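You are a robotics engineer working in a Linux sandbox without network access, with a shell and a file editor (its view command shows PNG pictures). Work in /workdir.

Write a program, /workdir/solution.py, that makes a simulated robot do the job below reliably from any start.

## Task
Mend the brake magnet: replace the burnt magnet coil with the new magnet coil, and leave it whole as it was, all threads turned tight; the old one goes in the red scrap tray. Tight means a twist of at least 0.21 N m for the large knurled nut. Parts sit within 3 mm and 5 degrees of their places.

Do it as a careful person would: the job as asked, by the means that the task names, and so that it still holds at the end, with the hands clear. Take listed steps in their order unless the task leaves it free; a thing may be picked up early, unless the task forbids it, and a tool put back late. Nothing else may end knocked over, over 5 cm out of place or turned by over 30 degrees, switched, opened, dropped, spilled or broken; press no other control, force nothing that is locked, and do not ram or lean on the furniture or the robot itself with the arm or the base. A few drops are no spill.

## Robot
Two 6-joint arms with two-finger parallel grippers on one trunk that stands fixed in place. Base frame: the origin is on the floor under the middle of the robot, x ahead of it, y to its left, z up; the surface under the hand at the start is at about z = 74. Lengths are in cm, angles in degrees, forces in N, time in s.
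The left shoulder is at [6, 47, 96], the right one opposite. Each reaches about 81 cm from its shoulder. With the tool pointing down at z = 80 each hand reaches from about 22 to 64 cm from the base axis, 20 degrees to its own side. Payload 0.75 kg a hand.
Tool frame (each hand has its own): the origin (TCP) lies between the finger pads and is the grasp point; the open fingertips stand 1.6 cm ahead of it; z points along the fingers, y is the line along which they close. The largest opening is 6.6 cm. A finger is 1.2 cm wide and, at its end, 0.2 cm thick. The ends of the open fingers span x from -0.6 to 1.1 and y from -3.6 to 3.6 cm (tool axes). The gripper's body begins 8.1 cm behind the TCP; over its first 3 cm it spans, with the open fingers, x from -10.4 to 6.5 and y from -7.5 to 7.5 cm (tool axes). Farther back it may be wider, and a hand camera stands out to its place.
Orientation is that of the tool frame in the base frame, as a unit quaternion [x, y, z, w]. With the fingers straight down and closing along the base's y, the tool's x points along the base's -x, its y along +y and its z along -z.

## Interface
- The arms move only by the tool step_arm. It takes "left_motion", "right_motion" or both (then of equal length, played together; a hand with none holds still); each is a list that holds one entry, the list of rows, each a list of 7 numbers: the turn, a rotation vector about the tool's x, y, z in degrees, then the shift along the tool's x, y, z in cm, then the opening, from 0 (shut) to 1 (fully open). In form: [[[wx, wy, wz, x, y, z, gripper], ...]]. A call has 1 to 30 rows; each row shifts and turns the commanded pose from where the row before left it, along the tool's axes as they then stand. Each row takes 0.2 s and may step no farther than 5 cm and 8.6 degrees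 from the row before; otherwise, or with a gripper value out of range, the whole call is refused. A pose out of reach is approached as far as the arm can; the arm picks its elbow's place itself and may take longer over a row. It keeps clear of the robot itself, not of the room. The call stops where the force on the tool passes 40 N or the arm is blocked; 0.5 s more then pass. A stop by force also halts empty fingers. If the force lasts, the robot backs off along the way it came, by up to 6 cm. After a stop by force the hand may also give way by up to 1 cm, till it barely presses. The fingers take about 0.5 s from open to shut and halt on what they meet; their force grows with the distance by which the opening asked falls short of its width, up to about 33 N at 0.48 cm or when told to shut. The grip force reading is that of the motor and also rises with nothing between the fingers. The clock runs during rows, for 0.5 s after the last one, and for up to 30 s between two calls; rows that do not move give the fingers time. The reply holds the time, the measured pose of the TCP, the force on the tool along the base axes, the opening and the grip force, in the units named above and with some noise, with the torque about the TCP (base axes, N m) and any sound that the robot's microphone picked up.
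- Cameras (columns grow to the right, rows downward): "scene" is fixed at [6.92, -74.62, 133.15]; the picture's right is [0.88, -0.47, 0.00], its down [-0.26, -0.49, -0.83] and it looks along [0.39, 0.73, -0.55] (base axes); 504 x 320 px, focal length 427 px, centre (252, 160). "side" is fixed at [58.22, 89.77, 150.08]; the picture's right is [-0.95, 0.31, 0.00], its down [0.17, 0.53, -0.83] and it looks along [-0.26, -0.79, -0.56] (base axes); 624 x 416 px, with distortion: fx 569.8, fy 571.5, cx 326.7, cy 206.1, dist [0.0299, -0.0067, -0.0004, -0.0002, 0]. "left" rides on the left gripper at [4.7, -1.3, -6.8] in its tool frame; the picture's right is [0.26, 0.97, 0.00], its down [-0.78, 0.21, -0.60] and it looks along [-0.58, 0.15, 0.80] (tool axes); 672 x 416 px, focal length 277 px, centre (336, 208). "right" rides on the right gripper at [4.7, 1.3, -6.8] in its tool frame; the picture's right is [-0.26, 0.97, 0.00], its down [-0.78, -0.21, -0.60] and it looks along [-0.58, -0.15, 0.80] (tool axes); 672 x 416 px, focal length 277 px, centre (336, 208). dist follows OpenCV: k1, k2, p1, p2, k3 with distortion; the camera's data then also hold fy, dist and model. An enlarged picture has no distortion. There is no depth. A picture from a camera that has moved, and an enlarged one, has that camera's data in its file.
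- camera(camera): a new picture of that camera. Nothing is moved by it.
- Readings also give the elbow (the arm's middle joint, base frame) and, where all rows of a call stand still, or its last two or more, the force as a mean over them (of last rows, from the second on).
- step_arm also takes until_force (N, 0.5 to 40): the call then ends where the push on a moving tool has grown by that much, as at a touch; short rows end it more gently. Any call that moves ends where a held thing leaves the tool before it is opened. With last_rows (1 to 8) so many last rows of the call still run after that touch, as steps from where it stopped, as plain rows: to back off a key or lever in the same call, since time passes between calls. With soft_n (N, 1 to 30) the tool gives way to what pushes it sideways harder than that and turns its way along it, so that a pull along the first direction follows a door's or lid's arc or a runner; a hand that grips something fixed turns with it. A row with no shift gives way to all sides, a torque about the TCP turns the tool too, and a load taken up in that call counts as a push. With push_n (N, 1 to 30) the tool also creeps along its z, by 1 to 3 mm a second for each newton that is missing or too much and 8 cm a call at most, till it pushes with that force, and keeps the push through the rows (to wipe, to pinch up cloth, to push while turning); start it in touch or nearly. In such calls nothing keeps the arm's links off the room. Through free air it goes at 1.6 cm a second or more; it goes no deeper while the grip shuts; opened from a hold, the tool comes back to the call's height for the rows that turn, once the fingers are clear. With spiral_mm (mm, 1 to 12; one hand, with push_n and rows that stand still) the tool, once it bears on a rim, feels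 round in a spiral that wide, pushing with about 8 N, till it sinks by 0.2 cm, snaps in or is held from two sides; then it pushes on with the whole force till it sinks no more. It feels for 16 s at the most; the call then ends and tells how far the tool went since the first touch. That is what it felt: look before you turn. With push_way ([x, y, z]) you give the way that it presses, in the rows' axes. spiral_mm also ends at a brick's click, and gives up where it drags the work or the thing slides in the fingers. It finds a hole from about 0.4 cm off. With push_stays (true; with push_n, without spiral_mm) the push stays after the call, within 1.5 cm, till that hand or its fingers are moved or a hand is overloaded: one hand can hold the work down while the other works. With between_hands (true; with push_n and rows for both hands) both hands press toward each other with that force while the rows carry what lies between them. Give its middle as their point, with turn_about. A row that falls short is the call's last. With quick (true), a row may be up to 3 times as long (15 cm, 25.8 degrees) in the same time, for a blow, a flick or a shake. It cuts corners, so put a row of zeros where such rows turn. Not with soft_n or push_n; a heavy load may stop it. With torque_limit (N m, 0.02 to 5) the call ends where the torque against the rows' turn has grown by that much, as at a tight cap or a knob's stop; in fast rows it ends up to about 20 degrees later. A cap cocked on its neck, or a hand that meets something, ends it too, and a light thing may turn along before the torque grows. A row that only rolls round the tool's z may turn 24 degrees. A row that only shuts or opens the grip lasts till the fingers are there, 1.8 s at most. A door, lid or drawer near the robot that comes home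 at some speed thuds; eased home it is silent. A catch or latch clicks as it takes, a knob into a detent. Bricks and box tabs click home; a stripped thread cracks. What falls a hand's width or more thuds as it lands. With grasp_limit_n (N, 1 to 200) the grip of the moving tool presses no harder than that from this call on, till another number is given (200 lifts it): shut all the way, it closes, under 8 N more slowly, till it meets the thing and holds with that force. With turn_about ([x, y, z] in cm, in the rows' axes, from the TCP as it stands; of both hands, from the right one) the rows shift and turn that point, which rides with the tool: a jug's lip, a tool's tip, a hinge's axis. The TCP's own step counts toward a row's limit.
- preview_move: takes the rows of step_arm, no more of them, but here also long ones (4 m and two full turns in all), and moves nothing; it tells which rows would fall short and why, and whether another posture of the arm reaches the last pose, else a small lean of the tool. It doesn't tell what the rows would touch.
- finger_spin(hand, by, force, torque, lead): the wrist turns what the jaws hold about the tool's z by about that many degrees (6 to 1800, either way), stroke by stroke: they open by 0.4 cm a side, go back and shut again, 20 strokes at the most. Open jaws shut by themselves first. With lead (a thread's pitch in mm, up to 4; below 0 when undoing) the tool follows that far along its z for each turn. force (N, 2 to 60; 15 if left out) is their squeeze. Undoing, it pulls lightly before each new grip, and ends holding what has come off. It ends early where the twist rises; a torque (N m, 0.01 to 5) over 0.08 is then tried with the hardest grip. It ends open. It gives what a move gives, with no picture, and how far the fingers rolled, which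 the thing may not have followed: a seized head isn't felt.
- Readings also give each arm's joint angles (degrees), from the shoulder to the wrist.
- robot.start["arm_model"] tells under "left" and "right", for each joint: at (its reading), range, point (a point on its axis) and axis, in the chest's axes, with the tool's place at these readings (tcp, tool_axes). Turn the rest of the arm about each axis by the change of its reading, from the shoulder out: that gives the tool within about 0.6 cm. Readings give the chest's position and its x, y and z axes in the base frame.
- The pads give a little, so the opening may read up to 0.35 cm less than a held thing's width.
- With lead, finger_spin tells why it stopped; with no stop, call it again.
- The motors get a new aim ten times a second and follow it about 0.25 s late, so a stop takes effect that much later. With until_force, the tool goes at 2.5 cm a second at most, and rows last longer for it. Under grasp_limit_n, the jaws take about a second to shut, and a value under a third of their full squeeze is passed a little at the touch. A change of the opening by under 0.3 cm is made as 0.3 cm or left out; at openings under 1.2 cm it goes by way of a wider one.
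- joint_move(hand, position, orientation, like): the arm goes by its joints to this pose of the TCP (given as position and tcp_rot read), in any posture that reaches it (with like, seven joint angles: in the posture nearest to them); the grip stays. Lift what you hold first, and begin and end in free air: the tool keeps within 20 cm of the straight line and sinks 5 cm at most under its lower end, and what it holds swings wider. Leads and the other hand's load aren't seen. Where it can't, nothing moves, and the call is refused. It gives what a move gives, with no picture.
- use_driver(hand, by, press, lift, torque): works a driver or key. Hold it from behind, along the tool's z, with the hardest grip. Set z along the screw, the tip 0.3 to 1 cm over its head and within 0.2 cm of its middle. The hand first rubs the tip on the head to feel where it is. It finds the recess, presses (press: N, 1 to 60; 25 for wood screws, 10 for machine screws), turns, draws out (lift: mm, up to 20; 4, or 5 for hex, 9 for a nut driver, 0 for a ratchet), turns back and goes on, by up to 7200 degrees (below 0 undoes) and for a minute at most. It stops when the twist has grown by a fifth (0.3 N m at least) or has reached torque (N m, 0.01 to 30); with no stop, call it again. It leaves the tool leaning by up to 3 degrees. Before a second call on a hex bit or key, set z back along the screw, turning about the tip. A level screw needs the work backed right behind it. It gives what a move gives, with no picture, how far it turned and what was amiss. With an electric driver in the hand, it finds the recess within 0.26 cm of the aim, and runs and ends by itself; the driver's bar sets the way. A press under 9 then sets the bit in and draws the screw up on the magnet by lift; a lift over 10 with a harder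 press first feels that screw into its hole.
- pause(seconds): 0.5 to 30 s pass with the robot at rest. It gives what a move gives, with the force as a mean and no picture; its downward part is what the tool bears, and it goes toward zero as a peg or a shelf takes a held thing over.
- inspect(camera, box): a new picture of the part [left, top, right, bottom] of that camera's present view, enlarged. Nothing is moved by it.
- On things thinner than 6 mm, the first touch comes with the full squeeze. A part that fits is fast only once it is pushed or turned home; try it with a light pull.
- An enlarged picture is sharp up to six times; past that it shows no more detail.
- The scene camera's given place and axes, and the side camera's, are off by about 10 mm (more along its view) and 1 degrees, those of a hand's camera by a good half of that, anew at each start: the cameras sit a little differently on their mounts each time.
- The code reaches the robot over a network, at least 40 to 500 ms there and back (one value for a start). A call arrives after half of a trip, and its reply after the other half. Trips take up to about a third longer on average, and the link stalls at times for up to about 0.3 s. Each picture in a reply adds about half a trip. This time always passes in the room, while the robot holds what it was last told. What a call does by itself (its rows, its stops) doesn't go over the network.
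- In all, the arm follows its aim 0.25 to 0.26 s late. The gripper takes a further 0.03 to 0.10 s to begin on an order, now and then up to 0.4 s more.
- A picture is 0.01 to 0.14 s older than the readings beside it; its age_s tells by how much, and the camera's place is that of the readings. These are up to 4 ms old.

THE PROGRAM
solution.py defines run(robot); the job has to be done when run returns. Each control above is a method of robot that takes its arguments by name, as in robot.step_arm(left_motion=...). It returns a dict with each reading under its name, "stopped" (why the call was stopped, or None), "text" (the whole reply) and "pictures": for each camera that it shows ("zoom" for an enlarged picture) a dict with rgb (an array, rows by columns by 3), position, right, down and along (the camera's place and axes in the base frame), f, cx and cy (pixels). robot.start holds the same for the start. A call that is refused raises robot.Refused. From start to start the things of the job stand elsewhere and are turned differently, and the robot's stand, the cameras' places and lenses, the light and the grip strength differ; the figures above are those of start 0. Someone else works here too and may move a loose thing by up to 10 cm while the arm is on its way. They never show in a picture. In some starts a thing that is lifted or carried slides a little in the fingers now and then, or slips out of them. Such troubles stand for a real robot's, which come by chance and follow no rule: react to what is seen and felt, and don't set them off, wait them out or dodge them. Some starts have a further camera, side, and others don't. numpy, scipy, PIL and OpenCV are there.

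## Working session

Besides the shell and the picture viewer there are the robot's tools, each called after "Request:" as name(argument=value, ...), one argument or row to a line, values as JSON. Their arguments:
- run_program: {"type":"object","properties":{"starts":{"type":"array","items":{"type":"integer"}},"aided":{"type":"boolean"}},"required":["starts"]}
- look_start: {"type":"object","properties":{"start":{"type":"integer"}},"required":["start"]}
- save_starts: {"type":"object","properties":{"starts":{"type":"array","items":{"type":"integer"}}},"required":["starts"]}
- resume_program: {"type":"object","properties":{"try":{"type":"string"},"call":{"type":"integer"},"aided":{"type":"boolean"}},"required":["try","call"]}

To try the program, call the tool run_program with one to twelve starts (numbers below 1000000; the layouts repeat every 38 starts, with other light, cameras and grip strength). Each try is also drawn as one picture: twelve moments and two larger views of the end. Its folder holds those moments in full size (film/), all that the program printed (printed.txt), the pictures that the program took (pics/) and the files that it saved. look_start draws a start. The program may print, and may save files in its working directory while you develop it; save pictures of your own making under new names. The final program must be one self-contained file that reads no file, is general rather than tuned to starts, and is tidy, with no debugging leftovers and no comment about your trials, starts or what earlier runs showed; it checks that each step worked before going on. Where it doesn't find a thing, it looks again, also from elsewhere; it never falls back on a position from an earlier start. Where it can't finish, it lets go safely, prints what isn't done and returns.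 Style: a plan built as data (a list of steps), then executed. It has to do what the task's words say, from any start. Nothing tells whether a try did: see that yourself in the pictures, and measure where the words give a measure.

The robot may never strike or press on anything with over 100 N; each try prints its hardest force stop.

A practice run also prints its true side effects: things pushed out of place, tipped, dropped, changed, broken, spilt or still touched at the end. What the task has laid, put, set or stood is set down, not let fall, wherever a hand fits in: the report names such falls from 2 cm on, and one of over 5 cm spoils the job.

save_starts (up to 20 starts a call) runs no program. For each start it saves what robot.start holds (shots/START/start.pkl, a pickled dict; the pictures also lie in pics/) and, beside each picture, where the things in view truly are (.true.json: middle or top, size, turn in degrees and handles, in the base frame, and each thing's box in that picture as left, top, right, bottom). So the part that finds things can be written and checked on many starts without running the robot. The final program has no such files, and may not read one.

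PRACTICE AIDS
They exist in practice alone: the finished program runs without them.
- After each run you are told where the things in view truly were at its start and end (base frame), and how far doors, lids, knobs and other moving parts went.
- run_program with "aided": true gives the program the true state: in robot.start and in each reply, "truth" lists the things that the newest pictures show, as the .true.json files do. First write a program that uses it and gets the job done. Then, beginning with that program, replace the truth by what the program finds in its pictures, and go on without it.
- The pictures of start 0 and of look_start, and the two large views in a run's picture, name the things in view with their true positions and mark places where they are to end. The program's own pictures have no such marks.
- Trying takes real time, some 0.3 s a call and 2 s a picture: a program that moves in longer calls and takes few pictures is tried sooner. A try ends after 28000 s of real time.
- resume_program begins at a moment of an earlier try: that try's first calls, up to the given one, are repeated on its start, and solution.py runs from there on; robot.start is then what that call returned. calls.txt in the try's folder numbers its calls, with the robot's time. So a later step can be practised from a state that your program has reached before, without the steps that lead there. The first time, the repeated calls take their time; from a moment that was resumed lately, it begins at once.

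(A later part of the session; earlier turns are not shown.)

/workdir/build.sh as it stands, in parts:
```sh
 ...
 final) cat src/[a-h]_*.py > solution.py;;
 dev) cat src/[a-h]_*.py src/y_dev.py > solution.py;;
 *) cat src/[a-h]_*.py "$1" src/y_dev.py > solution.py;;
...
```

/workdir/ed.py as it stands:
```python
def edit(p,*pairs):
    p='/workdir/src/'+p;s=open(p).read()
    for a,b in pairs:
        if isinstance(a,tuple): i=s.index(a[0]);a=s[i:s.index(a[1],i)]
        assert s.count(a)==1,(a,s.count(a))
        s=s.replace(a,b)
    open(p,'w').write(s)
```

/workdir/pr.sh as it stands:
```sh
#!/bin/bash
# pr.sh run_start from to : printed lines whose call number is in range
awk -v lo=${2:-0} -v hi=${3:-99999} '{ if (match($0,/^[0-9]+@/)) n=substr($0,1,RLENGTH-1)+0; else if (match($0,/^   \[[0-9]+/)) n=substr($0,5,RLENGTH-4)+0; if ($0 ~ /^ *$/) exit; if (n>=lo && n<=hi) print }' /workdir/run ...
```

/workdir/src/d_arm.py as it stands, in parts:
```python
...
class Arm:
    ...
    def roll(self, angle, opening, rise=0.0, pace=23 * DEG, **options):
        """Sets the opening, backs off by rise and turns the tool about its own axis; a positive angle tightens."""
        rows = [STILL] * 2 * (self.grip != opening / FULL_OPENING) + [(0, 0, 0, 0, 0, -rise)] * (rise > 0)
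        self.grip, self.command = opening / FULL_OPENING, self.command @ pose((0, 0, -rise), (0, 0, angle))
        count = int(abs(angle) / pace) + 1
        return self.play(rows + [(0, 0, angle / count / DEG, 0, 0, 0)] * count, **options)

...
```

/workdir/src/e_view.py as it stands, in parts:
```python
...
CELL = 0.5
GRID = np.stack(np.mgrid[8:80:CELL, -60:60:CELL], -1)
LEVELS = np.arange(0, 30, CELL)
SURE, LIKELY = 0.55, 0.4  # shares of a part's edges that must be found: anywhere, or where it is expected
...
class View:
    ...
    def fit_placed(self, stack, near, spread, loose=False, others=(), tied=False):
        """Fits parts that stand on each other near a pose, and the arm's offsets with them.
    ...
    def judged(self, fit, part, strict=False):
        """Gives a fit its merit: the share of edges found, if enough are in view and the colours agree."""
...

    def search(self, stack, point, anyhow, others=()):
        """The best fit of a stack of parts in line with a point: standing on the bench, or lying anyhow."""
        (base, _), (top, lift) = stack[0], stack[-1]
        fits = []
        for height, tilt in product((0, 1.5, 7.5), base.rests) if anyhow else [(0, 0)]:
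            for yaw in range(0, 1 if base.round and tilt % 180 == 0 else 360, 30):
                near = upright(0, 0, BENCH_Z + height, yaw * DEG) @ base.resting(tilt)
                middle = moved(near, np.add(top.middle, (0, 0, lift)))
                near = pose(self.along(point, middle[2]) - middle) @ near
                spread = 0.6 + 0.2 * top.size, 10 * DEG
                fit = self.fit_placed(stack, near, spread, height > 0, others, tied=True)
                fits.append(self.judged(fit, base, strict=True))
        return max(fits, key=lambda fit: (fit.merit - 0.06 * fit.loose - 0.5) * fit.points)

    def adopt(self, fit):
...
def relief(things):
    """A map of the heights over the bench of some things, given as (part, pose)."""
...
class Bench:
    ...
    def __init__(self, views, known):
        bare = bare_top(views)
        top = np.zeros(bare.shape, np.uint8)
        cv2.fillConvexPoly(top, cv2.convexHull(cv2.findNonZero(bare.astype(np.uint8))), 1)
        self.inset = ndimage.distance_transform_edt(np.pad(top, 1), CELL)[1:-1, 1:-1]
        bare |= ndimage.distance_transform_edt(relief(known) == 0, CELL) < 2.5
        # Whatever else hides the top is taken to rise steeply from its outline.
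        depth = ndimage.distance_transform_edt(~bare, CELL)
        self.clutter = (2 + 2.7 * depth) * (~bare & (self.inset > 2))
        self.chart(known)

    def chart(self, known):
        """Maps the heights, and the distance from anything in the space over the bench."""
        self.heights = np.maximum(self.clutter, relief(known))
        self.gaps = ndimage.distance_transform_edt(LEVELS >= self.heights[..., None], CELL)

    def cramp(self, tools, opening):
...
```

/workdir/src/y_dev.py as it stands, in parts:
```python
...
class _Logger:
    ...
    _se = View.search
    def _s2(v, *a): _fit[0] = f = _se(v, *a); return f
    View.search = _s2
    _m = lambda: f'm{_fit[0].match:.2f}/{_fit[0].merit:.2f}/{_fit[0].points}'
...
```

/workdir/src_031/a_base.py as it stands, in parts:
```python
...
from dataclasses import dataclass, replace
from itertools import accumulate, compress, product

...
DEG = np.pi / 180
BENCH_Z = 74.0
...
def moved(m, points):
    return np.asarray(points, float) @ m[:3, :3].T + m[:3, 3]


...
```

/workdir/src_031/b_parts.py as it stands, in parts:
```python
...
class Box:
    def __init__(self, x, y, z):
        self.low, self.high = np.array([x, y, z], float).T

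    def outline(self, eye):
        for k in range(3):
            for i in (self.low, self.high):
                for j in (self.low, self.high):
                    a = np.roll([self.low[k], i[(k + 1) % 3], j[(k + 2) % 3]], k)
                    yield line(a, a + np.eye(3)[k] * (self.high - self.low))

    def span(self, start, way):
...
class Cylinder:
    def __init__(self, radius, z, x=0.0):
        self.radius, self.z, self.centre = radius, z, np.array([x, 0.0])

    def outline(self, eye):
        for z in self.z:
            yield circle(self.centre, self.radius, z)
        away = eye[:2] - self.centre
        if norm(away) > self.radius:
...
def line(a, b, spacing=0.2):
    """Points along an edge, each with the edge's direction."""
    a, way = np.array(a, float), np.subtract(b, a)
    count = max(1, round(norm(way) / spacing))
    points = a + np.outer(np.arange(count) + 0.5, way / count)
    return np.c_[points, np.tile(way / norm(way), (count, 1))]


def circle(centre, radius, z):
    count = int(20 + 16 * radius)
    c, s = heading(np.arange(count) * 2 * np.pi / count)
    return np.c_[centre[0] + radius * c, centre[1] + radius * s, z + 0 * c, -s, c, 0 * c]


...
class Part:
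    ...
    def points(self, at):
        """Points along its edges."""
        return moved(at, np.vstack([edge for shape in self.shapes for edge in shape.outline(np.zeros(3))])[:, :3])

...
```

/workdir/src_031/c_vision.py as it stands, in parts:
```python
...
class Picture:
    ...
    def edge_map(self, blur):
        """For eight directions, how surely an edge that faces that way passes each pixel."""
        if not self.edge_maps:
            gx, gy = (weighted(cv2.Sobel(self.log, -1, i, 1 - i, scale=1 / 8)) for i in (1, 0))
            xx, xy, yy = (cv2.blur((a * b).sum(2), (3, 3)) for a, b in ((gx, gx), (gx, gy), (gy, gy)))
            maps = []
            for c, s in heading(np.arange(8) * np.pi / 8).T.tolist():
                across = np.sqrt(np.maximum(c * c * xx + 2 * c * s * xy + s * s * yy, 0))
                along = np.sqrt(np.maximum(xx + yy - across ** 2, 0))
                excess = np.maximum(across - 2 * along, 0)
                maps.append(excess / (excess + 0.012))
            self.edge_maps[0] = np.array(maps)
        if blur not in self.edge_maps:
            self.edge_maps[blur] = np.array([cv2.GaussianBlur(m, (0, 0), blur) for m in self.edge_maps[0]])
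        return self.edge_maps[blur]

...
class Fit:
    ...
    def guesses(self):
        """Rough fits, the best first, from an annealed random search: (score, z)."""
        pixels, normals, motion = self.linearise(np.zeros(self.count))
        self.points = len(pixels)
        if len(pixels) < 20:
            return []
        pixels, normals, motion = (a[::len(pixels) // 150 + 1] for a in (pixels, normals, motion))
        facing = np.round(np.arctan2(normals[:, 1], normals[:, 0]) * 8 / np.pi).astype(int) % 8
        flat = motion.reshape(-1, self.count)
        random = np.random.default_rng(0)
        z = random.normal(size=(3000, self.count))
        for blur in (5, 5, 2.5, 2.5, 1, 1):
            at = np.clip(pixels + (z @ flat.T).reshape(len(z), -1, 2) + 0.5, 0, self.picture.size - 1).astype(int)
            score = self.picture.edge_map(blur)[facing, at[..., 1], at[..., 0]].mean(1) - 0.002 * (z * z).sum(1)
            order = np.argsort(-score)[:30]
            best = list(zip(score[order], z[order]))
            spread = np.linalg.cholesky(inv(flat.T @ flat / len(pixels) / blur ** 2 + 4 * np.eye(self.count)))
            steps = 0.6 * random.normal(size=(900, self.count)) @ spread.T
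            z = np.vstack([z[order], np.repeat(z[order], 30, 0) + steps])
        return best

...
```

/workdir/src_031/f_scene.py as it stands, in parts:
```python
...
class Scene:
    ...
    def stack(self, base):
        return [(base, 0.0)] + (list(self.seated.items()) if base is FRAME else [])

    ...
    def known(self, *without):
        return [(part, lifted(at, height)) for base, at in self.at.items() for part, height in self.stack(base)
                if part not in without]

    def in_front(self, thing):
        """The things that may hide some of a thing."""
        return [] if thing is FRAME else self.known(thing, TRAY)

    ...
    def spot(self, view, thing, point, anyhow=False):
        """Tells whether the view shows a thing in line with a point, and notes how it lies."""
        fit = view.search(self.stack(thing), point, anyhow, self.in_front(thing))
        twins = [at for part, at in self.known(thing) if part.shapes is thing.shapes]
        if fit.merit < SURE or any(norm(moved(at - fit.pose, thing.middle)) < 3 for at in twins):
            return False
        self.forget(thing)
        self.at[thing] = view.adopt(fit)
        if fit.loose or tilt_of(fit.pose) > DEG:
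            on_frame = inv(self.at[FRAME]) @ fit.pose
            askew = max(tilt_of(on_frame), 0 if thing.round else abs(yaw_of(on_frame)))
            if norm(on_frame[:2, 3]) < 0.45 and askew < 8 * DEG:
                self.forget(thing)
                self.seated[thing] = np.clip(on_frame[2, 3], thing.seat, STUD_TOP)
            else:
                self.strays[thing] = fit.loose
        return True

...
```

Request:
run_program(
  starts=[85,38,39,40,41,42,43,45,46,48,50,51],
  aided=true,
)

```text
start 85: the program ran to its end; ended at 772 s after 258 calls; force stops 0; side effects: none; picture: runs/033_start85/film.png
truly, at the start (base frame, cm): brake magnet frame middle [42.6, -3.1, 78.7], turned -62.0 degrees; new magnet coil middle [36.8, 14.3, 76.5], turned -32.0 degrees; yoke plate middle [44.0, -2.4, 81.8], turned -62.0 degrees; large knurled nut middle [42.6, -3.1, 83.4], turned -62.0 degrees; burnt magnet coil middle [42.6, -3.1, 78.7], turned -62.0 degrees; scrap top [39.5, 32.0, 74.4], turned -90.0 degrees; red scrap tray middle [39.5, 32.0, 75.5], turned -90.0 degrees; leaflet middle [62.7, 2.7, 87.3], turned -89.0 degrees
truly, at the end (base frame, cm): brake magnet frame middle [42.6, -3.1, 78.7], turned -62.0 degrees; new magnet coil middle [42.5, -3.1, 78.7], turned -69.0 degrees; yoke plate middle [44.0, -2.4, 81.8], turned -63.0 degrees; large knurled nut middle [42.6, -3.1, 83.4], turned -138.0 degrees; burnt magnet coil middle [39.4, 31.9, 76.9], turned 34.0 degrees; scrap top [39.5, 32.0, 74.4], turned -90.0 degrees; red scrap tray middle [39.5, 32.0, 75.5], turned -90.0 degrees
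.0 0
217@640 check_hold [-0.02  0.01  2.1 ] lean 0.9 rel [  0.04   0.05  10.53] tilt 0.2 yaw 176.1 T[42.6, -3.1, 85.9] -114.0 1
217@640 confirm magnet frame r True m0.74/0.74/282 [42.98 -3.03 74.  ] y28.5 t0 T[42.6, -3.1, 78.7] -62.0 0
221@650 settle 0.05 miss [ 0.03 -0.03  0.01]
224@658 comes_off False z 85.42
   [245 step_arm t=742.1] stopped in row 5 (right hand): the torque grew by the amount asked; the commanded pose is  []
254@761 bears_twist True seated 8.45 w 2.97 twists [ 0.   -0.01 -0.05 -0.02  0.   -0.01  0.16  0.16  0.4   0.28  0.49  0.37]
257@766 confirm magnet frame r True m0.62/0.62/517 [42.95 -3.18 74.  ] y28.6 t0 T[42.6, -3.1, 78.7] -62.0 0
257@766 check_seat m0.87/0.87/105 [-0.   -0.01  0.05] [ 0.04 -0.55  0.  ] T[42.6, -3.1, 83.4] -138.0 0
Done: screw the nut on tight
Done: take the hands clear
                                                                                                                                                                                                                                                                                                                                                                                                                                                                                                                                                                                                                                                                                                                                                                                                                                                                                                                                                                                                                                                                                                                                                                                                                                                                                                                                                                                                                                                                                                                                                            
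Trying again: the burnt coil is not where it was
254@761 bears_twist True seated 8.45 w 2.97 twists [ 0.   -0.01 -0.05 -0.02  0.   -0.01  0.16  0.16  0.4   0.28  0.49  0.37]

start 38: the simulator could not run this start; take another

start 39: the simulator could not run this start; take another

start 40: the program ran to its end; ended at 710 s after 224 calls; force stops 0; side effects: none; picture: runs/033_start40/film.png
truly, at the start (base frame, cm): brake magnet frame middle [34.7, -8.5, 78.7], turned -83.0 degrees; new magnet coil middle [37.5, -24.9, 76.5], turned 160.0 degrees; yoke plate middle [36.3, -8.3, 81.8], turned -83.0 degrees; large knurled nut middle [34.7, -8.5, 83.4], turned -83.0 degrees; burnt magnet coil middle [34.7, -8.5, 78.7], turned -83.0 degrees; scrap top [39.5, 27.0, 74.4], turned -90.0 degrees; red scrap tray middle [39.5, 27.0, 75.5], turned -90.0 degrees; leaflet middle [59.7, -6.1, 87.3], turned -92.0 degrees
truly, at the end (base frame, cm): brake magnet frame middle [34.7, -8.5, 78.7], turned -83.0 degrees; new magnet coil middle [34.8, -8.5, 78.7], turned 162.0 degrees; yoke plate middle [36.3, -8.4, 81.8], turned -84.0 degrees; large knurled nut middle [34.7, -8.5, 83.4], turned 82.0 degrees; burnt magnet coil middle [39.6, 26.8, 76.9], turned -24.0 degrees; scrap top [39.5, 27.0, 74.4], turned -90.0 degrees; red scrap tray middle [39.5, 27.0, 75.5], turned -90.0 degrees
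73/472 [35.4 -9.2 74. ] y6.4 t0 T[34.7, -8.5, 78.7] -83.0 0
175@545 check_hold [-0.01  0.01  2.18] lean -0.0 rel [ 0.12 -0.06 10.26] tilt 0.2 yaw -159.6 T[34.8, -8.6, 85.2] 101.0 1
175@545 confirm magnet frame r True m0.67/0.67/191 [35.43 -9.27 74.  ] y6.9 t0 T[34.7, -8.5, 78.7] -83.0 0
181@560 settle 0.05 miss [-0.02 -0.01  0.16]
184@569 comes_off False z 85.53
   [210 step_arm t=675.6] stopped in row 6 (right hand): the torque grew by the amount asked; the commanded pose is  []
220@699 bears_twist True seated 8.41 w 2.99 twists [-0.03 -0.2  -0.01 -0.03 -0.01  0.07  0.14  0.17  0.3   0.27  0.47  0.43]
223@704 confirm magnet frame r True m0.58/0.58/584 [35.44 -9.28 74.  ] y6.4 t0 T[34.7, -8.5, 78.7] -83.0 0
223@704 check_seat m0.84/0.84/105 [-0.02  0.01  0.05] [ 0.42  0.09  0.  ] T[34.7, -8.5, 83.4] 82.0 0
Done: screw the nut on tight
Done: take the hands clear
                                                                                                                                                                                                                                                                                                                                                                                                                                                                                                                                                                                                                                                                                                                                                                                                                                                                                                                                                                                                                                                                                                                                                                                                                                                                                                                                                                                                                                                                                                                                                            
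220@699 bears_twist True seated 8.41 w 2.99 twists [-0.03 -0.2  -0.01 -0.03 -0.01  0.07  0.14  0.17  0.3   0.27  0.47  0.43]

start 41: the program ran to its end; ended at 679 s after 221 calls; force stops 0; side effects: none; picture: runs/033_start41/film.png
truly, at the start (base frame, cm): brake magnet frame middle [37.0, -9.5, 78.7], turned -83.0 degrees; new magnet coil middle [43.4, -26.6, 76.5], turned -94.0 degrees; yoke plate middle [38.5, -9.3, 81.8], turned -83.0 degrees; large knurled nut middle [37.0, -9.5, 83.4], turned -83.0 degrees; burnt magnet coil middle [37.0, -9.5, 78.7], turned -83.0 degrees; scrap top [39.5, 17.0, 74.4], turned -90.0 degrees; red scrap tray middle [39.5, 17.0, 75.5], turned -90.0 degrees; leaflet middle [58.8, -7.5, 87.3], turned -89.0 degrees
truly, at the end (base frame, cm): brake magnet frame middle [37.0, -9.5, 78.7], turned -83.0 degrees; new magnet coil middle [37.0, -9.5, 78.7], turned -32.0 degrees; yoke plate middle [38.5, -9.3, 81.8], turned -83.0 degrees; large knurled nut middle [37.0, -9.5, 83.4], turned -138.0 degrees; burnt magnet coil middle [39.6, 16.9, 76.9], turned -8.0 degrees; scrap top [39.5, 17.0, 74.4], turned -90.0 degrees; red scrap tray middle [39.5, 17.0, 75.5], turned -90.0 degrees
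 -83.0 0
181@543 check_hold [ 0.06 -0.    2.12] lean 0.7 rel [-0.06 -0.03 10.21] tilt 0.2 yaw -160.8 T[36.9, -9.6, 85.2] -129.0 1
181@543 confirm magnet frame r True m0.68/0.68/241 [36.92 -9.25 74.  ] y6.4 t0 T[37.0, -9.5, 78.7] -83.0 0
182@547 settle 0.05 miss [-0.   -0.01 -0.01]
185@556 comes_off False z 85.42
   [206 step_arm t=644.3] stopped in row 7 (right hand): the torque grew by the amount asked; the commanded pose is  []
217@668 bears_twist True seated 8.45 w 2.99 twists [-0.08  0.01 -0.01  0.06  0.19  0.13  0.22  0.21  0.35  0.26  0.47  0.37]
220@673 confirm magnet frame r True m0.65/0.65/645 [36.87 -9.28 74.  ] y6.3 t0 T[37.0, -9.5, 78.7] -83.0 0
220@673 check_seat m0.87/0.87/105 [-0.04 -0.05  0.07] [ 0.86  0.25 -0.  ] T[37.0, -9.5, 83.4] -138.0 0
Done: screw the nut on tight
Done: take the hands clear
                                                                                                                                                                                                                                                                                                                                                                                                                                                                                                                                                                                                                                                                                                                                                                                                                                                                                                                                                                                                                                                                                                                                                                                                                                                                                                                                                                                                                                                                                                                                                            
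Trying again: the yoke plate is not where it was
217@668 bears_twist True seated 8.45 w 2.99 twists [-0.08  0.01 -0.01  0.06  0.19  0.13  0.22  0.21  0.35  0.26  0.47  0.37]

start 42: the program ran to its end; ended at 753 s after 225 calls; force stops 0; side effects: none; picture: runs/033_start42/film.png
truly, at the start (base frame, cm): brake magnet frame middle [51.8, 14.8, 78.7], turned -54.0 degrees; new magnet coil middle [49.2, -19.9, 76.5], turned 93.0 degrees; yoke plate middle [53.0, 15.7, 81.8], turned -54.0 degrees; large knurled nut middle [51.8, 14.8, 83.4], turned -54.0 degrees; burnt magnet coil middle [51.8, 14.8, 78.7], turned -54.0 degrees; scrap top [49.5, 37.0, 74.4], turned -90.0 degrees; red scrap tray middle [49.5, 37.0, 75.5], turned -90.0 degrees
truly, at the end (base frame, cm): brake magnet frame middle [51.8, 14.8, 78.7], turned -54.0 degrees; new magnet coil middle [51.7, 14.8, 78.7], turned -166.0 degrees; yoke plate middle [52.9, 15.7, 81.8], turned -54.0 degrees; large knurled nut middle [51.8, 14.8, 83.4], turned -136.0 degrees; burnt magnet coil middle [49.5, 36.8, 76.9], turned -80.0 degrees; scrap top [49.5, 37.0, 74.4], turned -90.0 degrees; red scrap tray middle [49.5, 37.0, 75.5], turned -90.0 degrees
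  14.56  74.  ] y35.9 t0 T[51.8, 14.8, 78.7] -54.0 0
183@600 check_hold [-0.15 -0.02  2.14] lean 0.5 rel [-0.03 -0.11 10.3 ] tilt 0.4 yaw 83.4 T[51.8, 14.8, 85.3] -108.0 1
183@600 confirm magnet frame l True m0.68/0.68/280 [ 51.    14.33  74.  ] y36.1 t0 T[51.8, 14.8, 78.7] -54.0 0
189@617 settle 0.05 miss [-0.05  0.09 -0.13]
192@627 comes_off False z 85.61
   [217 step_arm t=728.7] stopped in row 8 (left hand): the torque grew by the amount asked; the commanded pose is n []
221@740 bears_twist True seated 8.45 w 3.04 twists [ 0.01 -0.01  0.    0.    0.06  0.02  0.02 -0.1   0.01  0.    0.49  0.39]
224@746 confirm magnet frame l True m0.68/0.68/561 [ 51.04  14.42  74.  ] y36.0 t0 T[51.8, 14.8, 78.7] -54.0 0
224@746 check_seat m0.90/0.90/92 [ 0.01  0.    0.01] [-0.02 -0.24  0.  ] T[51.8, 14.8, 83.4] -136.0 0
Done: screw the nut on tight
Done: take the hands clear
                                                                                                                                                                                                                                                                                                                                                                                                                                                                                                                                                                                                                                                                                                                                                                                                                                                                                                                                                                                                                                                                                                                                                                                                                                                                                                                                                                                                                                                                                                                                                            
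221@740 bears_twist True seated 8.45 w 3.04 twists [ 0.01 -0.01  0.    0.    0.06  0.02  0.02 -0.1   0.01  0.    0.49  0.39]

start 43: the program ran to its end; ended at 736 s after 249 calls; force stops 0; side effects: none; picture: runs/033_start43/film.png
truly, at the start (base frame, cm): brake magnet frame middle [44.2, 5.3, 78.7], turned -145.0 degrees; new magnet coil middle [43.9, -9.5, 76.5], turned 158.0 degrees; yoke plate middle [45.0, 4.0, 81.8], turned -145.0 degrees; large knurled nut middle [44.2, 5.3, 83.4], turned -145.0 degrees; burnt magnet coil middle [44.2, 5.3, 78.7], turned -145.0 degrees; scrap top [49.5, 27.0, 74.4], turned -90.0 degrees; red scrap tray middle [49.5, 27.0, 75.5], turned -90.0 degrees
truly, at the end (base frame, cm): brake magnet frame middle [44.2, 5.3, 78.7], turned -145.0 degrees; new magnet coil middle [44.2, 5.2, 78.7], turned 175.0 degrees; yoke plate middle [45.1, 3.9, 81.8], turned -146.0 degrees; large knurled nut middle [44.2, 5.3, 83.4], turned 146.0 degrees; burnt magnet coil middle [49.9, 26.9, 76.9], turned -120.0 degrees; scrap top [49.5, 27.0, 74.4], turned -90.0 degrees; red scrap tray middle [49.5, 27.0, 75.5], turned -90.0 degrees
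 the torque grew by the amount asked; the commanded pose is n []
230@691 bears_twist False seated 8.45 w 2.98 twists [ 0.15  0.11  0.18  0.11  0.06  0.11  0.22  0.16  0.32  0.23  0.43  0.28]
237@706 settle 0.15 miss [ 0.09 -0.03  0.35]
   [238 step_arm t=708.5] stopped in row 4 (left hand): the torque grew by the amount asked; the commanded pose is n []
245@725 bears_twist True seated 8.41 w 3.1 twists [-0.01  0.01 -0.03  0.03 -0.17  0.01 -0.05  0.03  0.02  0.02  0.44  0.38]
248@729 confirm magnet frame l True m0.61/0.61/653 [ 44.91   4.96  74.  ] y-56.7 t0 T[44.2, 5.3, 78.7] -145.0 0
248@729 check_seat m0.89/0.89/105 [-0.09  0.01  0.  ] [-0.44 -1.41 -0.  ] T[44.2, 5.3, 83.4] 146.0 0
Done: screw the nut on tight
Done: take the hands clear
                                                                                                                                                                                                                                                                                                                                                                                                                                                                                                                                                                                                                                                                                                                                                                                                                                                                                                                                                                                                                                                                                                                                                                                                                                                                                                                                                                                                                                                                                                                                                            
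230@691 bears_twist False seated 8.45 w 2.98 twists [ 0.15  0.11  0.18  0.11  0.06  0.11  0.22  0.16  0.32  0.23  0.43  0.28]
245@725 bears_twist True seated 8.41 w 3.1 twists [-0.01  0.01 -0.03  0.03 -0.17  0.01 -0.05  0.03  0.02  0.02  0.44  0.38]

start 45: the program ran to its end; ended at 928 s after 293 calls; force stops 0; side effects: none; picture: runs/033_start45/film.png
truly, at the start (base frame, cm): brake magnet frame middle [43.0, -4.3, 78.7], turned -100.0 degrees; new magnet coil middle [36.6, -26.8, 76.5], turned 175.0 degrees; yoke plate middle [44.5, -4.6, 81.8], turned -100.0 degrees; large knurled nut middle [43.0, -4.3, 83.4], turned -100.0 degrees; burnt magnet coil middle [43.0, -4.3, 78.7], turned -100.0 degrees; scrap top [44.5, 22.0, 74.4], turned -90.0 degrees; red scrap tray middle [44.5, 22.0, 75.5], turned -90.0 degrees; leaflet middle [66.4, -8.7, 87.3], turned -87.0 degrees
truly, at the end (base frame, cm): brake magnet frame middle [43.0, -4.3, 78.7], turned -100.0 degrees; new magnet coil middle [43.0, -4.3, 78.7], turned 157.0 degrees; yoke plate middle [44.5, -4.6, 81.8], turned -100.0 degrees; large knurled nut middle [43.0, -4.3, 83.4], turned -133.0 degrees; burnt magnet coil middle [44.6, 21.8, 76.9], turned -19.0 degrees; scrap top [44.5, 22.0, 74.4], turned -90.0 degrees; red scrap tray middle [44.5, 22.0, 75.5], turned -90.0 degrees
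43.0, -4.3, 78.7] -100.0 0
255@801 settle 0.05 miss [ 0.1   0.1   0.12]
258@809 comes_off False z 85.45
   [283 step_arm t=903.3] stopped in row 5 (right hand): the torque grew by the amount asked; the commanded pose is  []
289@917 bears_twist True seated 8.45 w 3.0 twists [-0.01 -0.03  0.04  0.03  0.01 -0.08 -0.01  0.    0.46  0.37  0.59  0.47]
292@922 confirm magnet frame r True m0.65/0.65/600 [42.38 -3.55 74.  ] y-8.8 t0 T[43.0, -4.3, 78.7] -100.0 0
292@922 check_seat m0.91/0.91/92 [-0.03 -0.01  0.1 ] [-0.03  0.12 -0.  ] T[43.0, -4.3, 83.4] -133.0 0
Done: screw the nut on tight
Done: take the hands clear
                                                                                                                                                                                                                                                                                                                                                                                                                                                                                                                                                                                                                                                                                                                                                                                                                                                                                                                                                                                                                                                                                                                                                                                                                                                                                                                                                                                                                                                                                                                                                            
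Trying again: row 5 (right hand): the held thing left the tool
Trying again: the fingers do not get round the knurled nut
Trying again: no hand gets at the knurled nut
Trying again: no hand gets at the knurled nut
Trying again: no hand gets at the knurled nut
289@917 bears_twist True seated 8.45 w 3.0 twists [-0.01 -0.03  0.04  0.03  0.01 -0.08 -0.01  0.    0.46  0.37  0.59  0.47]

start 46: the program ran to its end; ended at 842 s after 272 calls; force stops 0; side effects: none; picture: runs/033_start46/film.png
truly, at the start (base frame, cm): brake magnet frame middle [45.0, 4.5, 78.7], turned -109.0 degrees; new magnet coil middle [45.0, -18.1, 76.5], turned 114.0 degrees; yoke plate middle [46.4, 4.0, 81.8], turned -109.0 degrees; large knurled nut middle [45.0, 4.5, 83.4], turned -109.0 degrees; burnt magnet coil middle [45.0, 4.5, 78.7], turned -109.0 degrees; scrap top [44.5, 27.0, 74.4], turned -90.0 degrees; leaflet middle [65.6, -5.6, 87.3], turned -92.0 degrees; red scrap tray middle [44.5, 27.0, 75.5], turned -90.0 degrees
truly, at the end (base frame, cm): brake magnet frame middle [45.0, 4.5, 78.7], turned -109.0 degrees; new magnet coil middle [45.0, 4.4, 78.7], turned 149.0 degrees; yoke plate middle [46.4, 3.9, 81.8], turned -110.0 degrees; large knurled nut middle [45.0, 4.5, 83.4], turned -61.0 degrees; burnt magnet coil middle [44.5, 26.9, 76.9], turned -95.0 degrees; scrap top [44.5, 27.0, 74.4], turned -90.0 degrees; red scrap tray middle [44.5, 27.0, 75.5], turned -90.0 degrees
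693 confirm magnet frame l True m0.81/0.81/297 [ 44.58   4.01  74.  ] y-19.4 t0 T[45.0, 4.5, 78.7] -109.0 0
230@707 settle 0.05 miss [-0.02 -0.05  0.1 ]
233@716 comes_off False z 85.35
   [255 step_arm t=803.3] stopped in row 7 (left hand): the torque grew by the amount asked; the commanded pose is n []
268@830 bears_twist True seated 8.45 w 2.99 twists [ 0.01 -0.01  0.    0.01  0.19  0.15  0.12  0.03  0.14  0.15  0.48  0.39]
271@835 confirm magnet frame l True m0.57/0.57/641 [ 44.51   4.08  74.  ] y-19.4 t0 T[45.0, 4.5, 78.7] -109.0 0
271@835 check_seat m0.87/0.87/105 [-0.    0.06  0.07] [-0.63  0.22 -0.  ] T[45.0, 4.5, 83.4] -61.0 0
Done: screw the nut on tight
Done: take the hands clear
                                                                                                                                                                                                                                                                                                                                                                                                                                                                                                                                                                                                                                                                                                                                                                                                                                                                                                                                                                                                                                                                                                                                                                                                                                                                                                                                                                                                                                                                                                                                                            
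Trying again: row 10 (left hand): the held thing left the tool
Trying again: row 19 (left hand): the held thing left the tool
Trying again: the yoke plate is not where it was
268@830 bears_twist True seated 8.45 w 2.99 twists [ 0.01 -0.01  0.    0.01  0.19  0.15  0.12  0.03  0.14  0.15  0.48  0.39]

start 48: the program ran to its end; ended at 753 s after 234 calls; force stops 0; side effects: none; picture: runs/033_start48/film.png
truly, at the start (base frame, cm): brake magnet frame middle [33.6, -9.3, 78.7], turned -65.0 degrees; new magnet coil middle [39.9, -21.7, 76.5], turned 86.0 degrees; yoke plate middle [35.0, -8.6, 81.8], turned -65.0 degrees; large knurled nut middle [33.6, -9.3, 83.4], turned -65.0 degrees; burnt magnet coil middle [33.6, -9.3, 78.7], turned -65.0 degrees; scrap top [34.5, 22.0, 74.4], turned -90.0 degrees; red scrap tray middle [34.5, 22.0, 75.5], turned -90.0 degrees; leaflet middle [56.2, -9.6, 87.3], turned -85.0 degrees; magnet wire reel middle [58.5, -51.0, 79.8], turned 0.0 degrees; tied wire hank middle [57.6, 39.0, 74.6], turned -110.0 degrees
truly, at the end (base frame, cm): brake magnet frame middle [33.6, -9.3, 78.7], turned -65.0 degrees; new magnet coil middle [33.6, -9.2, 78.7], turned -15.0 degrees; yoke plate middle [35.0, -8.6, 81.8], turned -66.0 degrees; large knurled nut middle [33.6, -9.3, 83.4], turned 72.0 degrees; burnt magnet coil middle [34.6, 21.8, 76.9], turned -14.0 degrees; scrap top [34.5, 22.0, 74.4], turned -90.0 degrees; red scrap tray middle [34.5, 22.0, 75.5], turned -90.0 degrees; tied wire hank middle [57.6, 39.0, 74.6], turned -110.0 degrees; magnet wire reel middle [58.5, -51.0, 79.8], turned 0.0 degrees; leaflet middle [56.2, -9.6, 87.3], turned -85.0 degrees
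11 [33.63 -8.79 74.  ] y23.7 t0 T[33.6, -9.3, 78.7] -65.0 0
182@586 check_hold [ 0.02  0.    2.09] lean 0.4 rel [-0.12 -0.08 10.14] tilt 0.6 yaw -174.8 T[33.6, -9.2, 85.2] 89.0 1
182@586 confirm magnet frame r True m0.80/0.80/332 [33.54 -9.02 74.  ] y23.7 t0 T[33.6, -9.3, 78.7] -65.0 0
188@600 settle 0.05 miss [-0.03 -0.07 -0.11]
191@609 comes_off False z 85.30
   [212 step_arm t=702.9] stopped in row 6 (right hand): the torque grew by the amount asked; the commanded pose is  []
230@742 bears_twist True seated 8.45 w 2.98 twists [ 0.25  0.19  0.08  0.01  0.16  0.13  0.21  0.15  0.36  0.25  0.45  0.38]
233@747 confirm magnet frame r True m0.65/0.65/649 [33.42 -9.19 74.  ] y24.0 t0 T[33.6, -9.3, 78.7] -65.0 0
233@747 check_seat m0.91/0.91/105 [-0.02 -0.03  0.06] [ 0.35 -0.23 -0.  ] T[33.6, -9.3, 83.4] 72.0 0
Done: screw the nut on tight
Done: take the hands clear
                                                                                                                                                                                                                                                                                                                                                                                                                                                                                                                                                                                                                                                                                                                                                                                                                                                                                                                                                                                                                                                                                                                                                                                                                                                                                                                                                                                                                                                                                                                                                            
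230@742 bears_twist True seated 8.45 w 2.98 twists [ 0.25  0.19  0.08  0.01  0.16  0.13  0.21  0.15  0.36  0.25  0.45  0.38]

start 50: the simulator could not run this start; take another

start 51: the program did not end by itself; ended at 54 s after 16 calls; force stops 0; side effects: none; picture: runs/033_start51/film.png
truly, at the start (base frame, cm): brake magnet frame middle [42.3, 9.0, 78.7], turned -81.0 degrees; new magnet coil middle [48.0, -11.9, 76.5], turned -22.0 degrees; yoke plate middle [43.9, 9.3, 81.8], turned -81.0 degrees; large knurled nut middle [42.3, 9.0, 83.4], turned -81.0 degrees; burnt magnet coil middle [42.3, 9.0, 78.7], turned -81.0 degrees; scrap top [44.5, 27.0, 74.4], turned -90.0 degrees; red scrap tray middle [44.5, 27.0, 75.5], turned -90.0 degrees; leaflet middle [65.9, 0.8, 87.3], turned -93.0 degrees
truly, at the end (base frame, cm): brake magnet frame middle [42.3, 9.0, 78.7], turned -81.0 degrees; new magnet coil middle [48.0, -11.9, 76.5], turned -22.0 degrees; yoke plate middle [43.9, 9.3, 81.8], turned -81.0 degrees; large knurled nut middle [42.3, 9.0, 83.4], turned -81.0 degrees; burnt magnet coil middle [42.3, 9.0, 78.7], turned -81.0 degrees; scrap top [44.5, 27.0, 74.4], turned -90.0 degrees; red scrap tray middle [44.5, 27.0, 75.5], turned -90.0 degrees; leaflet middle [65.9, 0.8, 87.3], turned -93.0 degrees
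13@23 spot magnet frame l True m0.81/0.81/821 [ 42.83   8.73  74.  ] y10.1 t0 T[42.3, 9.0, 78.7] -81.0 0
13@23 spot magnet frame r True m0.71/0.71/805 [ 41.39   8.93  74.  ] y10.9 t0 T[42.3, 9.0, 78.7] -81.0 0
13@23 spot magnet frame r True m0.83/0.83/929 [ 41.     9.13  74.  ] y10.8 t0 T[42.3, 9.0, 78.7] -81.0 0
13@23 spot magnet frame l True m0.81/0.81/821 [ 42.79   8.57  74.  ] y9.5 t0 T[42.3, 9.0, 78.7] -81.0 0
13@23 spot magnet frame l True m0.79/0.79/915 [ 42.87   8.59  74.  ] y9.6 t0 T[42.3, 9.0, 78.7] -81.0 0
```

```bash
cd /workdir; free -m; nproc; cat /sys/fs/cgroup/memory.max /sys/fs/cgroup/memory.peak /sys/fs/cgroup/memory.events 2>/dev/null; ls runs/033_start51 runs/033_start38 2>&1; tail -5 runs/033_start51/calls.txt; cat runs/033_start51/printed.txt | tail -5; df -h /workdir | tail -1; du -sh runs; dmesg 2>/dev/null | tail
```

```text
               total        used        free      shared  buff/cache   available
Mem:            3984         280        3784          13          87        3704
Swap:              0           0           0
2
runs/033_start38:
pics
printed.txt
solution.py

runs/033_start51:
calls.txt
film
film.png
pics
printed.txt
solution.py
12 22.7 s step_arm
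13 22.9 s camera
14 52.9 s step_arm
15 53.0 s camera
16 53.4 s inspect
13@23 spot magnet frame l True m0.81/0.81/821 [ 42.83   8.73  74.  ] y10.1 t0 T[42.3, 9.0, 78.7] -81.0 0
13@23 spot magnet frame r True m0.71/0.71/805 [ 41.39   8.93  74.  ] y10.9 t0 T[42.3, 9.0, 78.7] -81.0 0
13@23 spot magnet frame r True m0.83/0.83/929 [ 41.     9.13  74.  ] y10.8 t0 T[42.3, 9.0, 78.7] -81.0 0
13@23 spot magnet frame l True m0.81/0.81/821 [ 42.79   8.57  74.  ] y9.5 t0 T[42.3, 9.0, 78.7] -81.0 0
13@23 spot magnet frame l True m0.79/0.79/915 [ 42.87   8.59  74.  ] y9.6 t0 T[42.3, 9.0, 78.7] -81.0 0
/dev/vda        252G  5.5G   76G   7% /
3.6G	runs
```

```bash
cd /workdir && ./pr.sh 033_start45 36 125 170 | grep -v "^.*settle 0.15" | cut -c1-170 | head -70
```

```text
48@160 comes_off False z 85.23
53@176 comes_off True z 86.12
   [55 step_arm t=181.4] stopped in row 5 (right hand): the held thing left the tool; the commanded pose is now the ['heard: thud']
Trying again: stopped in row 5 (right hand): the held thing left the tool
59@191 confirm magnet frame r True m0.67/0.67/630 [42.29 -3.51 74.  ] y-10.8 t0 T[43.0, -4.3, 78.7] -100.0 0
62@196 spot knurled nut r True m0.85/0.85/72 [ 61.09 -22.17  78.92] y179.6 t64 STRAY True T[43.6, -25.7, 75.5] -99.0 90
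62@196 next_leg ===== knurled nut > bench right pinch 0 lean -23 turn 30 efforts 128.7 4.0 tilt 0 [ 47.5 -35. ]
64@221 confirm knurled nut r True m0.56/0.56/126 [ 60.96 -21.28  79.07] y-180.0 t61 STRAY True T[43.6, -25.7, 75.5] -99.0 90
66@226 confirm knurled nut r True m0.45/0.45/122 [ 61.03 -21.3   79.05] y-179.9 t61 STRAY True T[43.6, -25.7, 75.5] -99.0 90
72@238 settle 0.25 miss [-0.09  0.3  -0.02]
78@250 settle 0.1 miss [ 0.35  0.4   1.03]
Trying again: the fingers do not get round the knurled nut
83@262 spot knurled nut r True m0.70/0.70/108 [ 64.32 -20.85  77.54] y-179.8 t56 STRAY True T[43.6, -25.7, 75.5] -99.0 90
83@262 !! next_leg no hand gets at the knurled nut
Trying again: no hand gets at the knurled nut
88@287 spot knurled nut r True m0.72/0.72/108 [ 64.71 -20.99  77.16] y-179.8 t55 STRAY True T[43.6, -25.7, 75.5] -99.0 90
88@287 !! next_leg no hand gets at the knurled nut
Trying again: no hand gets at the knurled nut
93@318 spot knurled nut r True m0.78/0.78/108 [ 65.16 -21.26  77.1 ] y-179.7 t57 STRAY True T[43.6, -25.7, 75.5] -99.0 90
93@318 !! next_leg no hand gets at the knurled nut
Trying again: no hand gets at the knurled nut
98@356 spot knurled nut r True m0.81/0.81/117 [ 43.85 -24.92  75.57] y-9.1 t90 STRAY False T[43.6, -25.7, 75.5] -99.0 90
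98@356 next_leg ===== knurled nut > bench right pinch 1 lean 60 turn 180 efforts 7.5 16.9 tilt 24 [ 47.5 -35. ]
100@394 confirm knurled nut r True m0.84/0.84/129 [ 43.78 -24.88  75.57] y-9.1 t90 STRAY False T[43.6, -25.7, 75.5] -99.0 90
102@399 confirm knurled nut r True m0.67/0.67/117 [ 43.85 -24.85  75.57] y-9.2 t90 STRAY False T[43.6, -25.7, 75.5] -99.0 90
110@425 check_hold [-0.95  0.01  1.55] lean 59.6 rel [ 11.49 -30.62   3.86] tilt 23.7 yaw -49.7 T[47.4, -36.4, 78.6] 62.0 24
113@434 lower True to 0.41 rel [ 11.63 -30.37   0.52] tilt 24.1 yaw -49.7
118@444 spot knurled nut r True m0.86/0.86/107 [ 47.93 -35.71  75.27] y-0.0 t0 T[47.9, -36.5, 75.0] 63.0 0
Done: take off the nut
118@444 next_leg ===== yoke plate > bench right pinch 0 lean -0 turn 0 efforts 1.7 0.1 tilt 0 [ 37.  -40.5]
120@470 confirm magnet frame r True m0.85/0.85/464 [42.56 -3.38 74.  ] y-10.1 t0 T[43.0, -4.3, 78.7] -100.0 0
122@474 confirm magnet frame r True m0.80/0.80/310 [42.6  -3.35 74.  ] y-10.0 t0 T[43.0, -4.3, 78.7] -100.0 0
```

```bash
cd /workdir && ./pr.sh 033_start46 0 300 150 | grep -E "Trying|spot|next_leg|Done|!!" | cut -c1-170 | head -70
```

```text
13@21 spot magnet frame l True m0.77/0.77/935 [ 44.08   4.1   74.  ] y-20.3 t0 T[45.0, 4.5, 78.7] -109.0 0
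13@21 spot magnet frame r True m0.77/0.77/853 [ 45.93   3.23  74.  ] y-21.5 t0 T[45.0, 4.5, 78.7] -109.0 0
13@21 spot magnet frame l True m0.87/0.87/864 [ 44.53   4.38  74.  ] y-20.7 t0 T[45.0, 4.5, 78.7] -109.0 0
13@21 spot magnet frame l True m0.77/0.77/935 [ 44.02   4.22  74.  ] y-20.6 t0 T[45.0, 4.5, 78.7] -109.0 0
16@24 spot magnet frame l True m0.75/0.75/780 [ 44.68   4.14  74.  ] y-21.7 t0 T[45.0, 4.5, 78.7] -109.0 0
16@24 spot scrap tray l True m0.84/0.84/344 [ 44.    27.05  75.5 ] y-1.5 t0 T[44.5, 27.0, 75.5] -90.0 0
16@24 spot new coil l True m0.67/0.67/269 [ 44.13 -18.57  76.51] y0.0 t0 T[45.0, -18.1, 76.5] 114.0 0
Done: look over the bench
16@24 next_leg ===== knurled nut > bench left pinch 0 lean -0 turn -30 efforts 4.4 0.1 tilt 0 [ 30.5  11. ]
Trying again: stopped in row 10 (left hand): the held thing left the tool
65@204 spot knurled nut l True m0.84/0.84/147 [ 35.28   8.96  74.71] y180.0 t180 STRAY False T[35.7, 8.6, 75.0] 10.0 180
65@204 next_leg ===== knurled nut > bench left pinch 2 lean 142 turn 0 efforts 30.5 50.7 tilt 102 [ 49.5  44.5]
83@269 spot knurled nut l True m0.94/0.94/107 [ 51.46  46.16  75.27] y-0.0 t0 T[52.0, 46.3, 75.0] -152.0 0
Done: take off the nut
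83@269 next_leg ===== yoke plate > bench left pinch 0 lean -7 turn 0 efforts 0.9 1.4 tilt 0 [ 39.5  45. ]
Trying again: stopped in row 19 (left hand): the held thing left the tool
98@327 spot yoke plate l True m0.90/0.90/239 [ 39.65  44.65  74.52] y-46.2 t0 T[39.9, 44.7, 74.5] -135.0 0
98@327 next_leg ===== yoke plate > bench left pinch 0 lean -0 turn 0 efforts 0.7 0.1 tilt 0 [ 39.5  45. ]
Done: take off the yoke plate
112@391 next_leg ===== burnt coil > scrap tray left pinch 0 lean -14 turn -25 efforts 1.3 1.3 tilt 0 
Done: put the burnt coil in the scrap tray
132@450 next_leg ===== new coil > bench right pinch 0 lean -0 turn 45 efforts 0.1 0.0 tilt 0 [30.5 -7.5]
148@494 next_leg ===== new coil > magnet frame left pinch 0 lean -28 turn -120 efforts 3.8 3.7 tilt 0 
Done: fit the new coil
181@573 next_leg ===== yoke plate > magnet frame left pinch 0 lean -0 turn 0 efforts 0.1 7.9 tilt 0 
Trying again: the yoke plate is not where it was
190@594 spot yoke plate l True m0.99/0.99/206 [ 45.32  44.95  74.52] y0.3 t0 T[45.3, 45.3, 74.5] -89.0 0
190@594 next_leg ===== yoke plate > magnet frame left pinch 0 lean -7 turn 0 efforts 0.5 0.9 tilt 0 
Done: refit the yoke plate
209@653 next_leg ===== knurled nut > magnet frame left pinch 0 lean -0 turn 0 efforts 0.0 2.0 tilt 0 
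Done: screw the nut on tight
Done: take the hands clear
```

```bash
cd /workdir && python3 - <<'E'
from ed import edit
edit('c_vision.py',
('''how surely an edge that faces that way passes each pixel."""''','''how surely (0 to 250) an edge that faces that way passes each pixel."""'''),
('maps.append(excess / (excess + 0.012))','maps.append((250 * excess / (excess + 0.012) + 0.5).astype(np.uint8))'),
('''            score = self.picture.edge_map(blur)[facing, at[..., 1], at[..., 0]].mean(1) - 0.002 * (z * z).sum(1)
''','''            score = self.picture.edge_map(blur)[facing, at[..., 1], at[..., 0]].mean(1) - 0.5 * (z * z).sum(1)
'''))
edit('e_view.py',
('''        self.gaps = ndimage.distance_transform_edt(LEVELS >= self.heights[..., None], CELL)
''','''        flat = np.array([CELL * cv2.distanceTransform(np.uint8(level >= self.heights), cv2.DIST_L2, 0).clip(max=99)
                         for level in LEVELS]) ** 2
        self.gaps = np.sqrt(np.dstack([(flat + (LEVELS[:, None, None] - level) ** 2).min(0) for level in LEVELS]))
'''),
('LEVELS = np.arange(0, 30, CELL)','LEVELS = np.arange(0, 30, CELL, np.float32)'),
('''    def search(self, stack, point, anyhow, others=()):
        """The best fit of a stack of parts in line with a point: standing on the bench, or lying anyhow."""
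''','''    def search(self, stack, point, anyhow, others, possible):
        """The best possible fit of a stack of parts in line with a point: standing on the bench, or lying anyhow."""
'''),
('''                spread = 0.6 + 0.2 * top.size, 10 * DEG
                fit = self.fit_placed(stack, near, spread, height > 0, others, tied=True)
                fits.append(self.judged(fit, base, strict=True))
        return max(fits, key=lambda fit: (fit.merit - 0.06 * fit.loose - 0.5) * fit.points)
''','''                if possible(near):
                    fit = self.fit_placed(stack, near, (0.6 + 0.2 * top.size, 10 * DEG), height > 0, others, tied=True)
                    fits.append(self.judged(fit, base, strict=True))
        return max((fit for fit in fits if possible(fit.pose)), default=None,
                   key=lambda fit: (fit.merit - 0.06 * fit.loose - 0.5) * fit.points)
'''),
('''        bare |= ndimage.distance_transform_edt(relief(known) == 0, CELL) < 2.5
        # Whatever else hides the top is taken to rise steeply from its outline.
        depth = ndimage.distance_transform_edt(~bare, CELL)
        self.clutter = (2 + 2.7 * depth) * (~bare & (self.inset > 2))
''','''        self.open = bare | (ndimage.distance_transform_edt(relief(known) == 0, CELL) < 2.5)
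        # Whatever else hides the top is taken to rise steeply from its outline.
        depth = ndimage.distance_transform_edt(~self.open, CELL)
        self.clutter = (2 + 2.7 * depth) * (~self.open & (self.inset > 2))
'''))
edit('f_scene.py',
('''        fit = view.search(self.stack(thing), point, anyhow, self.in_front(thing))
''','''        def possible(at):
            """A thing lies over the open bench, and not in mid-air as its picture on a leaflet would seem to."""
            distance = norm(GRID - moved(at, thing.middle)[:2], axis=-1)
            support = BENCH_Z + heights[distance < thing.size + 1].max(initial=0)
            in_the_open = not self.bench or self.bench.open[distance < 1.2].any()
            return in_the_open and thing.points(at)[:, 2].min() < support + 1.2

        heights = relief(self.known(thing))
        fit = view.search(self.stack(thing), point, anyhow, self.in_front(thing), possible)
'''),
('if fit.merit < SURE or any(','if not fit or fit.merit < SURE or any('))
edit('y_dev.py',("def _s2(v, *a): _fit[0] = f = _se(v, *a); return f","def _s2(v, *a):\n        f = _se(v, *a); _fit[0] = f or type('F', (), dict(match=0, merit=0, points=0)); return f"))
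E
python3 t58.py 033_start45 64; python3 -m cProfile -s tottime t58.py 033_start45 30 | head -30
```

```text
imports 95
1 step_arm cpu 4.6 rss 150 peak 149
14 step_arm cpu 35.0 rss 216 peak 216
Done: look over the bench
17 step_arm cpu 20.6 rss 204 peak 244
Trying again: stopped in row 5 (right hand): the held thing left the tool
end/diverged at 63 cpu 63.670569099 peak 244
imports 98
1 step_arm cpu 3.9 rss 152 peak 152
14 step_arm cpu 38.0 rss 220 peak 227
Done: look over the bench
17 step_arm cpu 25.6 rss 201 peak 255
end/diverged at 31 cpu 69.659411451 peak 255
         10674312 function calls (10605498 primitive calls) in 51.433 seconds

   Ordered by: internal time

   ncalls  tottime  percall  cumtime  percall filename:lineno(function)
    76288    4.529    0.000    4.529    0.000 {method 'reduce' of 'numpy.ufunc' objects}
      123    4.123    0.034   10.254    0.083 solution.py:387(guesses)
    85808    2.750    0.000    3.676    0.000 _index_tricks_impl.py:344(__getitem__)
     1440    2.475    0.002    4.571    0.003 solution.py:321(nearest_edges)
    53468    2.372    0.000    2.740    0.000 solution.py:508(links)
     1678    1.911    0.001   22.574    0.013 solution.py:345(visible_edges)
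    10424    1.731    0.000    3.613    0.000 solution.py:127(span)
    63850    1.616    0.000    7.566    0.000 solution.py:148(line)
     5692    1.615    0.000    1.615    0.000 _methods.py:98(_clip)
    51257    1.591    0.000    1.625    0.000 solution.py:60(moved)
    73850    1.541    0.000    3.051    0.000 _linalg.py:557(inv)
97728/48864    1.337    0.000    1.979    0.000 numeric.py:1219(roll)
     7200    1.219    0.000    1.219    0.000 {remap}
    20842    1.004    0.000    1.004    0.000 solution.py:288(project)
   155334    0.925    0.000    2.078    0.000 _linalg.py:2623(norm)
    63891    0.784    0.000    1.382    0.000 _shape_base_impl.py:1211(tile)
   150693    0.777    0.000    1.072    0.000 _twodim_base_impl.py:176(eye)
      363    0.762    0.002   34.744    0.096 solution.py:408(refine)
      153    0.751    0.005    0.751    0.005 {filter2D}
```

```bash
cd /workdir && python3 - <<'E'
from ed import edit
edit('b_parts.py',
('''        self.low, self.high = np.array([x, y, z], float).T

    def outline(self, eye):
        for k in range(3):
            for i in (self.low, self.high):
                for j in (self.low, self.high):
                    a = np.roll([self.low[k], i[(k + 1) % 3], j[(k + 2) % 3]], k)
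                    yield line(a, a + np.eye(3)[k] * (self.high - self.low))
''','''        self.low, self.high = np.array([x, y, z], float).T
        pairs = combinations(product(x, y, z), 2)
        self.edges = [line(a, b) for a, b in pairs if np.count_nonzero(np.subtract(a, b)) == 1]

    def outline(self, eye):
        return self.edges
'''),
('''np.array([x, 0.0])

    def outline(self, eye):
        for z in self.z:
            yield circle(self.centre, self.radius, z)
''','''np.array([x, 0.0])
        self.rims = [circle(self.centre, radius, height) for height in z]

    def outline(self, eye):
        yield from self.rims
'''))
edit('a_base.py',('accumulate, compress','accumulate, combinations, compress'))
E
grep -n "Cylinder(" src/*.py | grep -v class | cut -c1-140; python3 t58.py 033_start45 64
```

```text
src/b_parts.py:155:              Cylinder(0.9, (2.2, 7.05)), Cylinder(0.5, (7.38, 9.42))],
src/b_parts.py:160:           [Cylinder(1.07, (0.03, 0.88)), Cylinder(1.57, (0.88, 2.01)), rim(0.53, 0.045), rim(0.53, 2.01)],
src/b_parts.py:168:NEW_COIL = Part("new coil", [Cylinder(2.59, (0, 0.3)), Cylinder(2.42, (0.3, 4.72)), Cylinder(2.59, (4.72, 5.02)),
imports 95
1 step_arm cpu 4.8 rss 150 peak 150
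14 step_arm cpu 31.6 rss 216 peak 216
Done: look over the bench
17 step_arm cpu 18.9 rss 198 peak 243
Trying again: stopped in row 5 (right hand): the held thing left the tool
end/diverged at 63 cpu 58.740016275 peak 243
```

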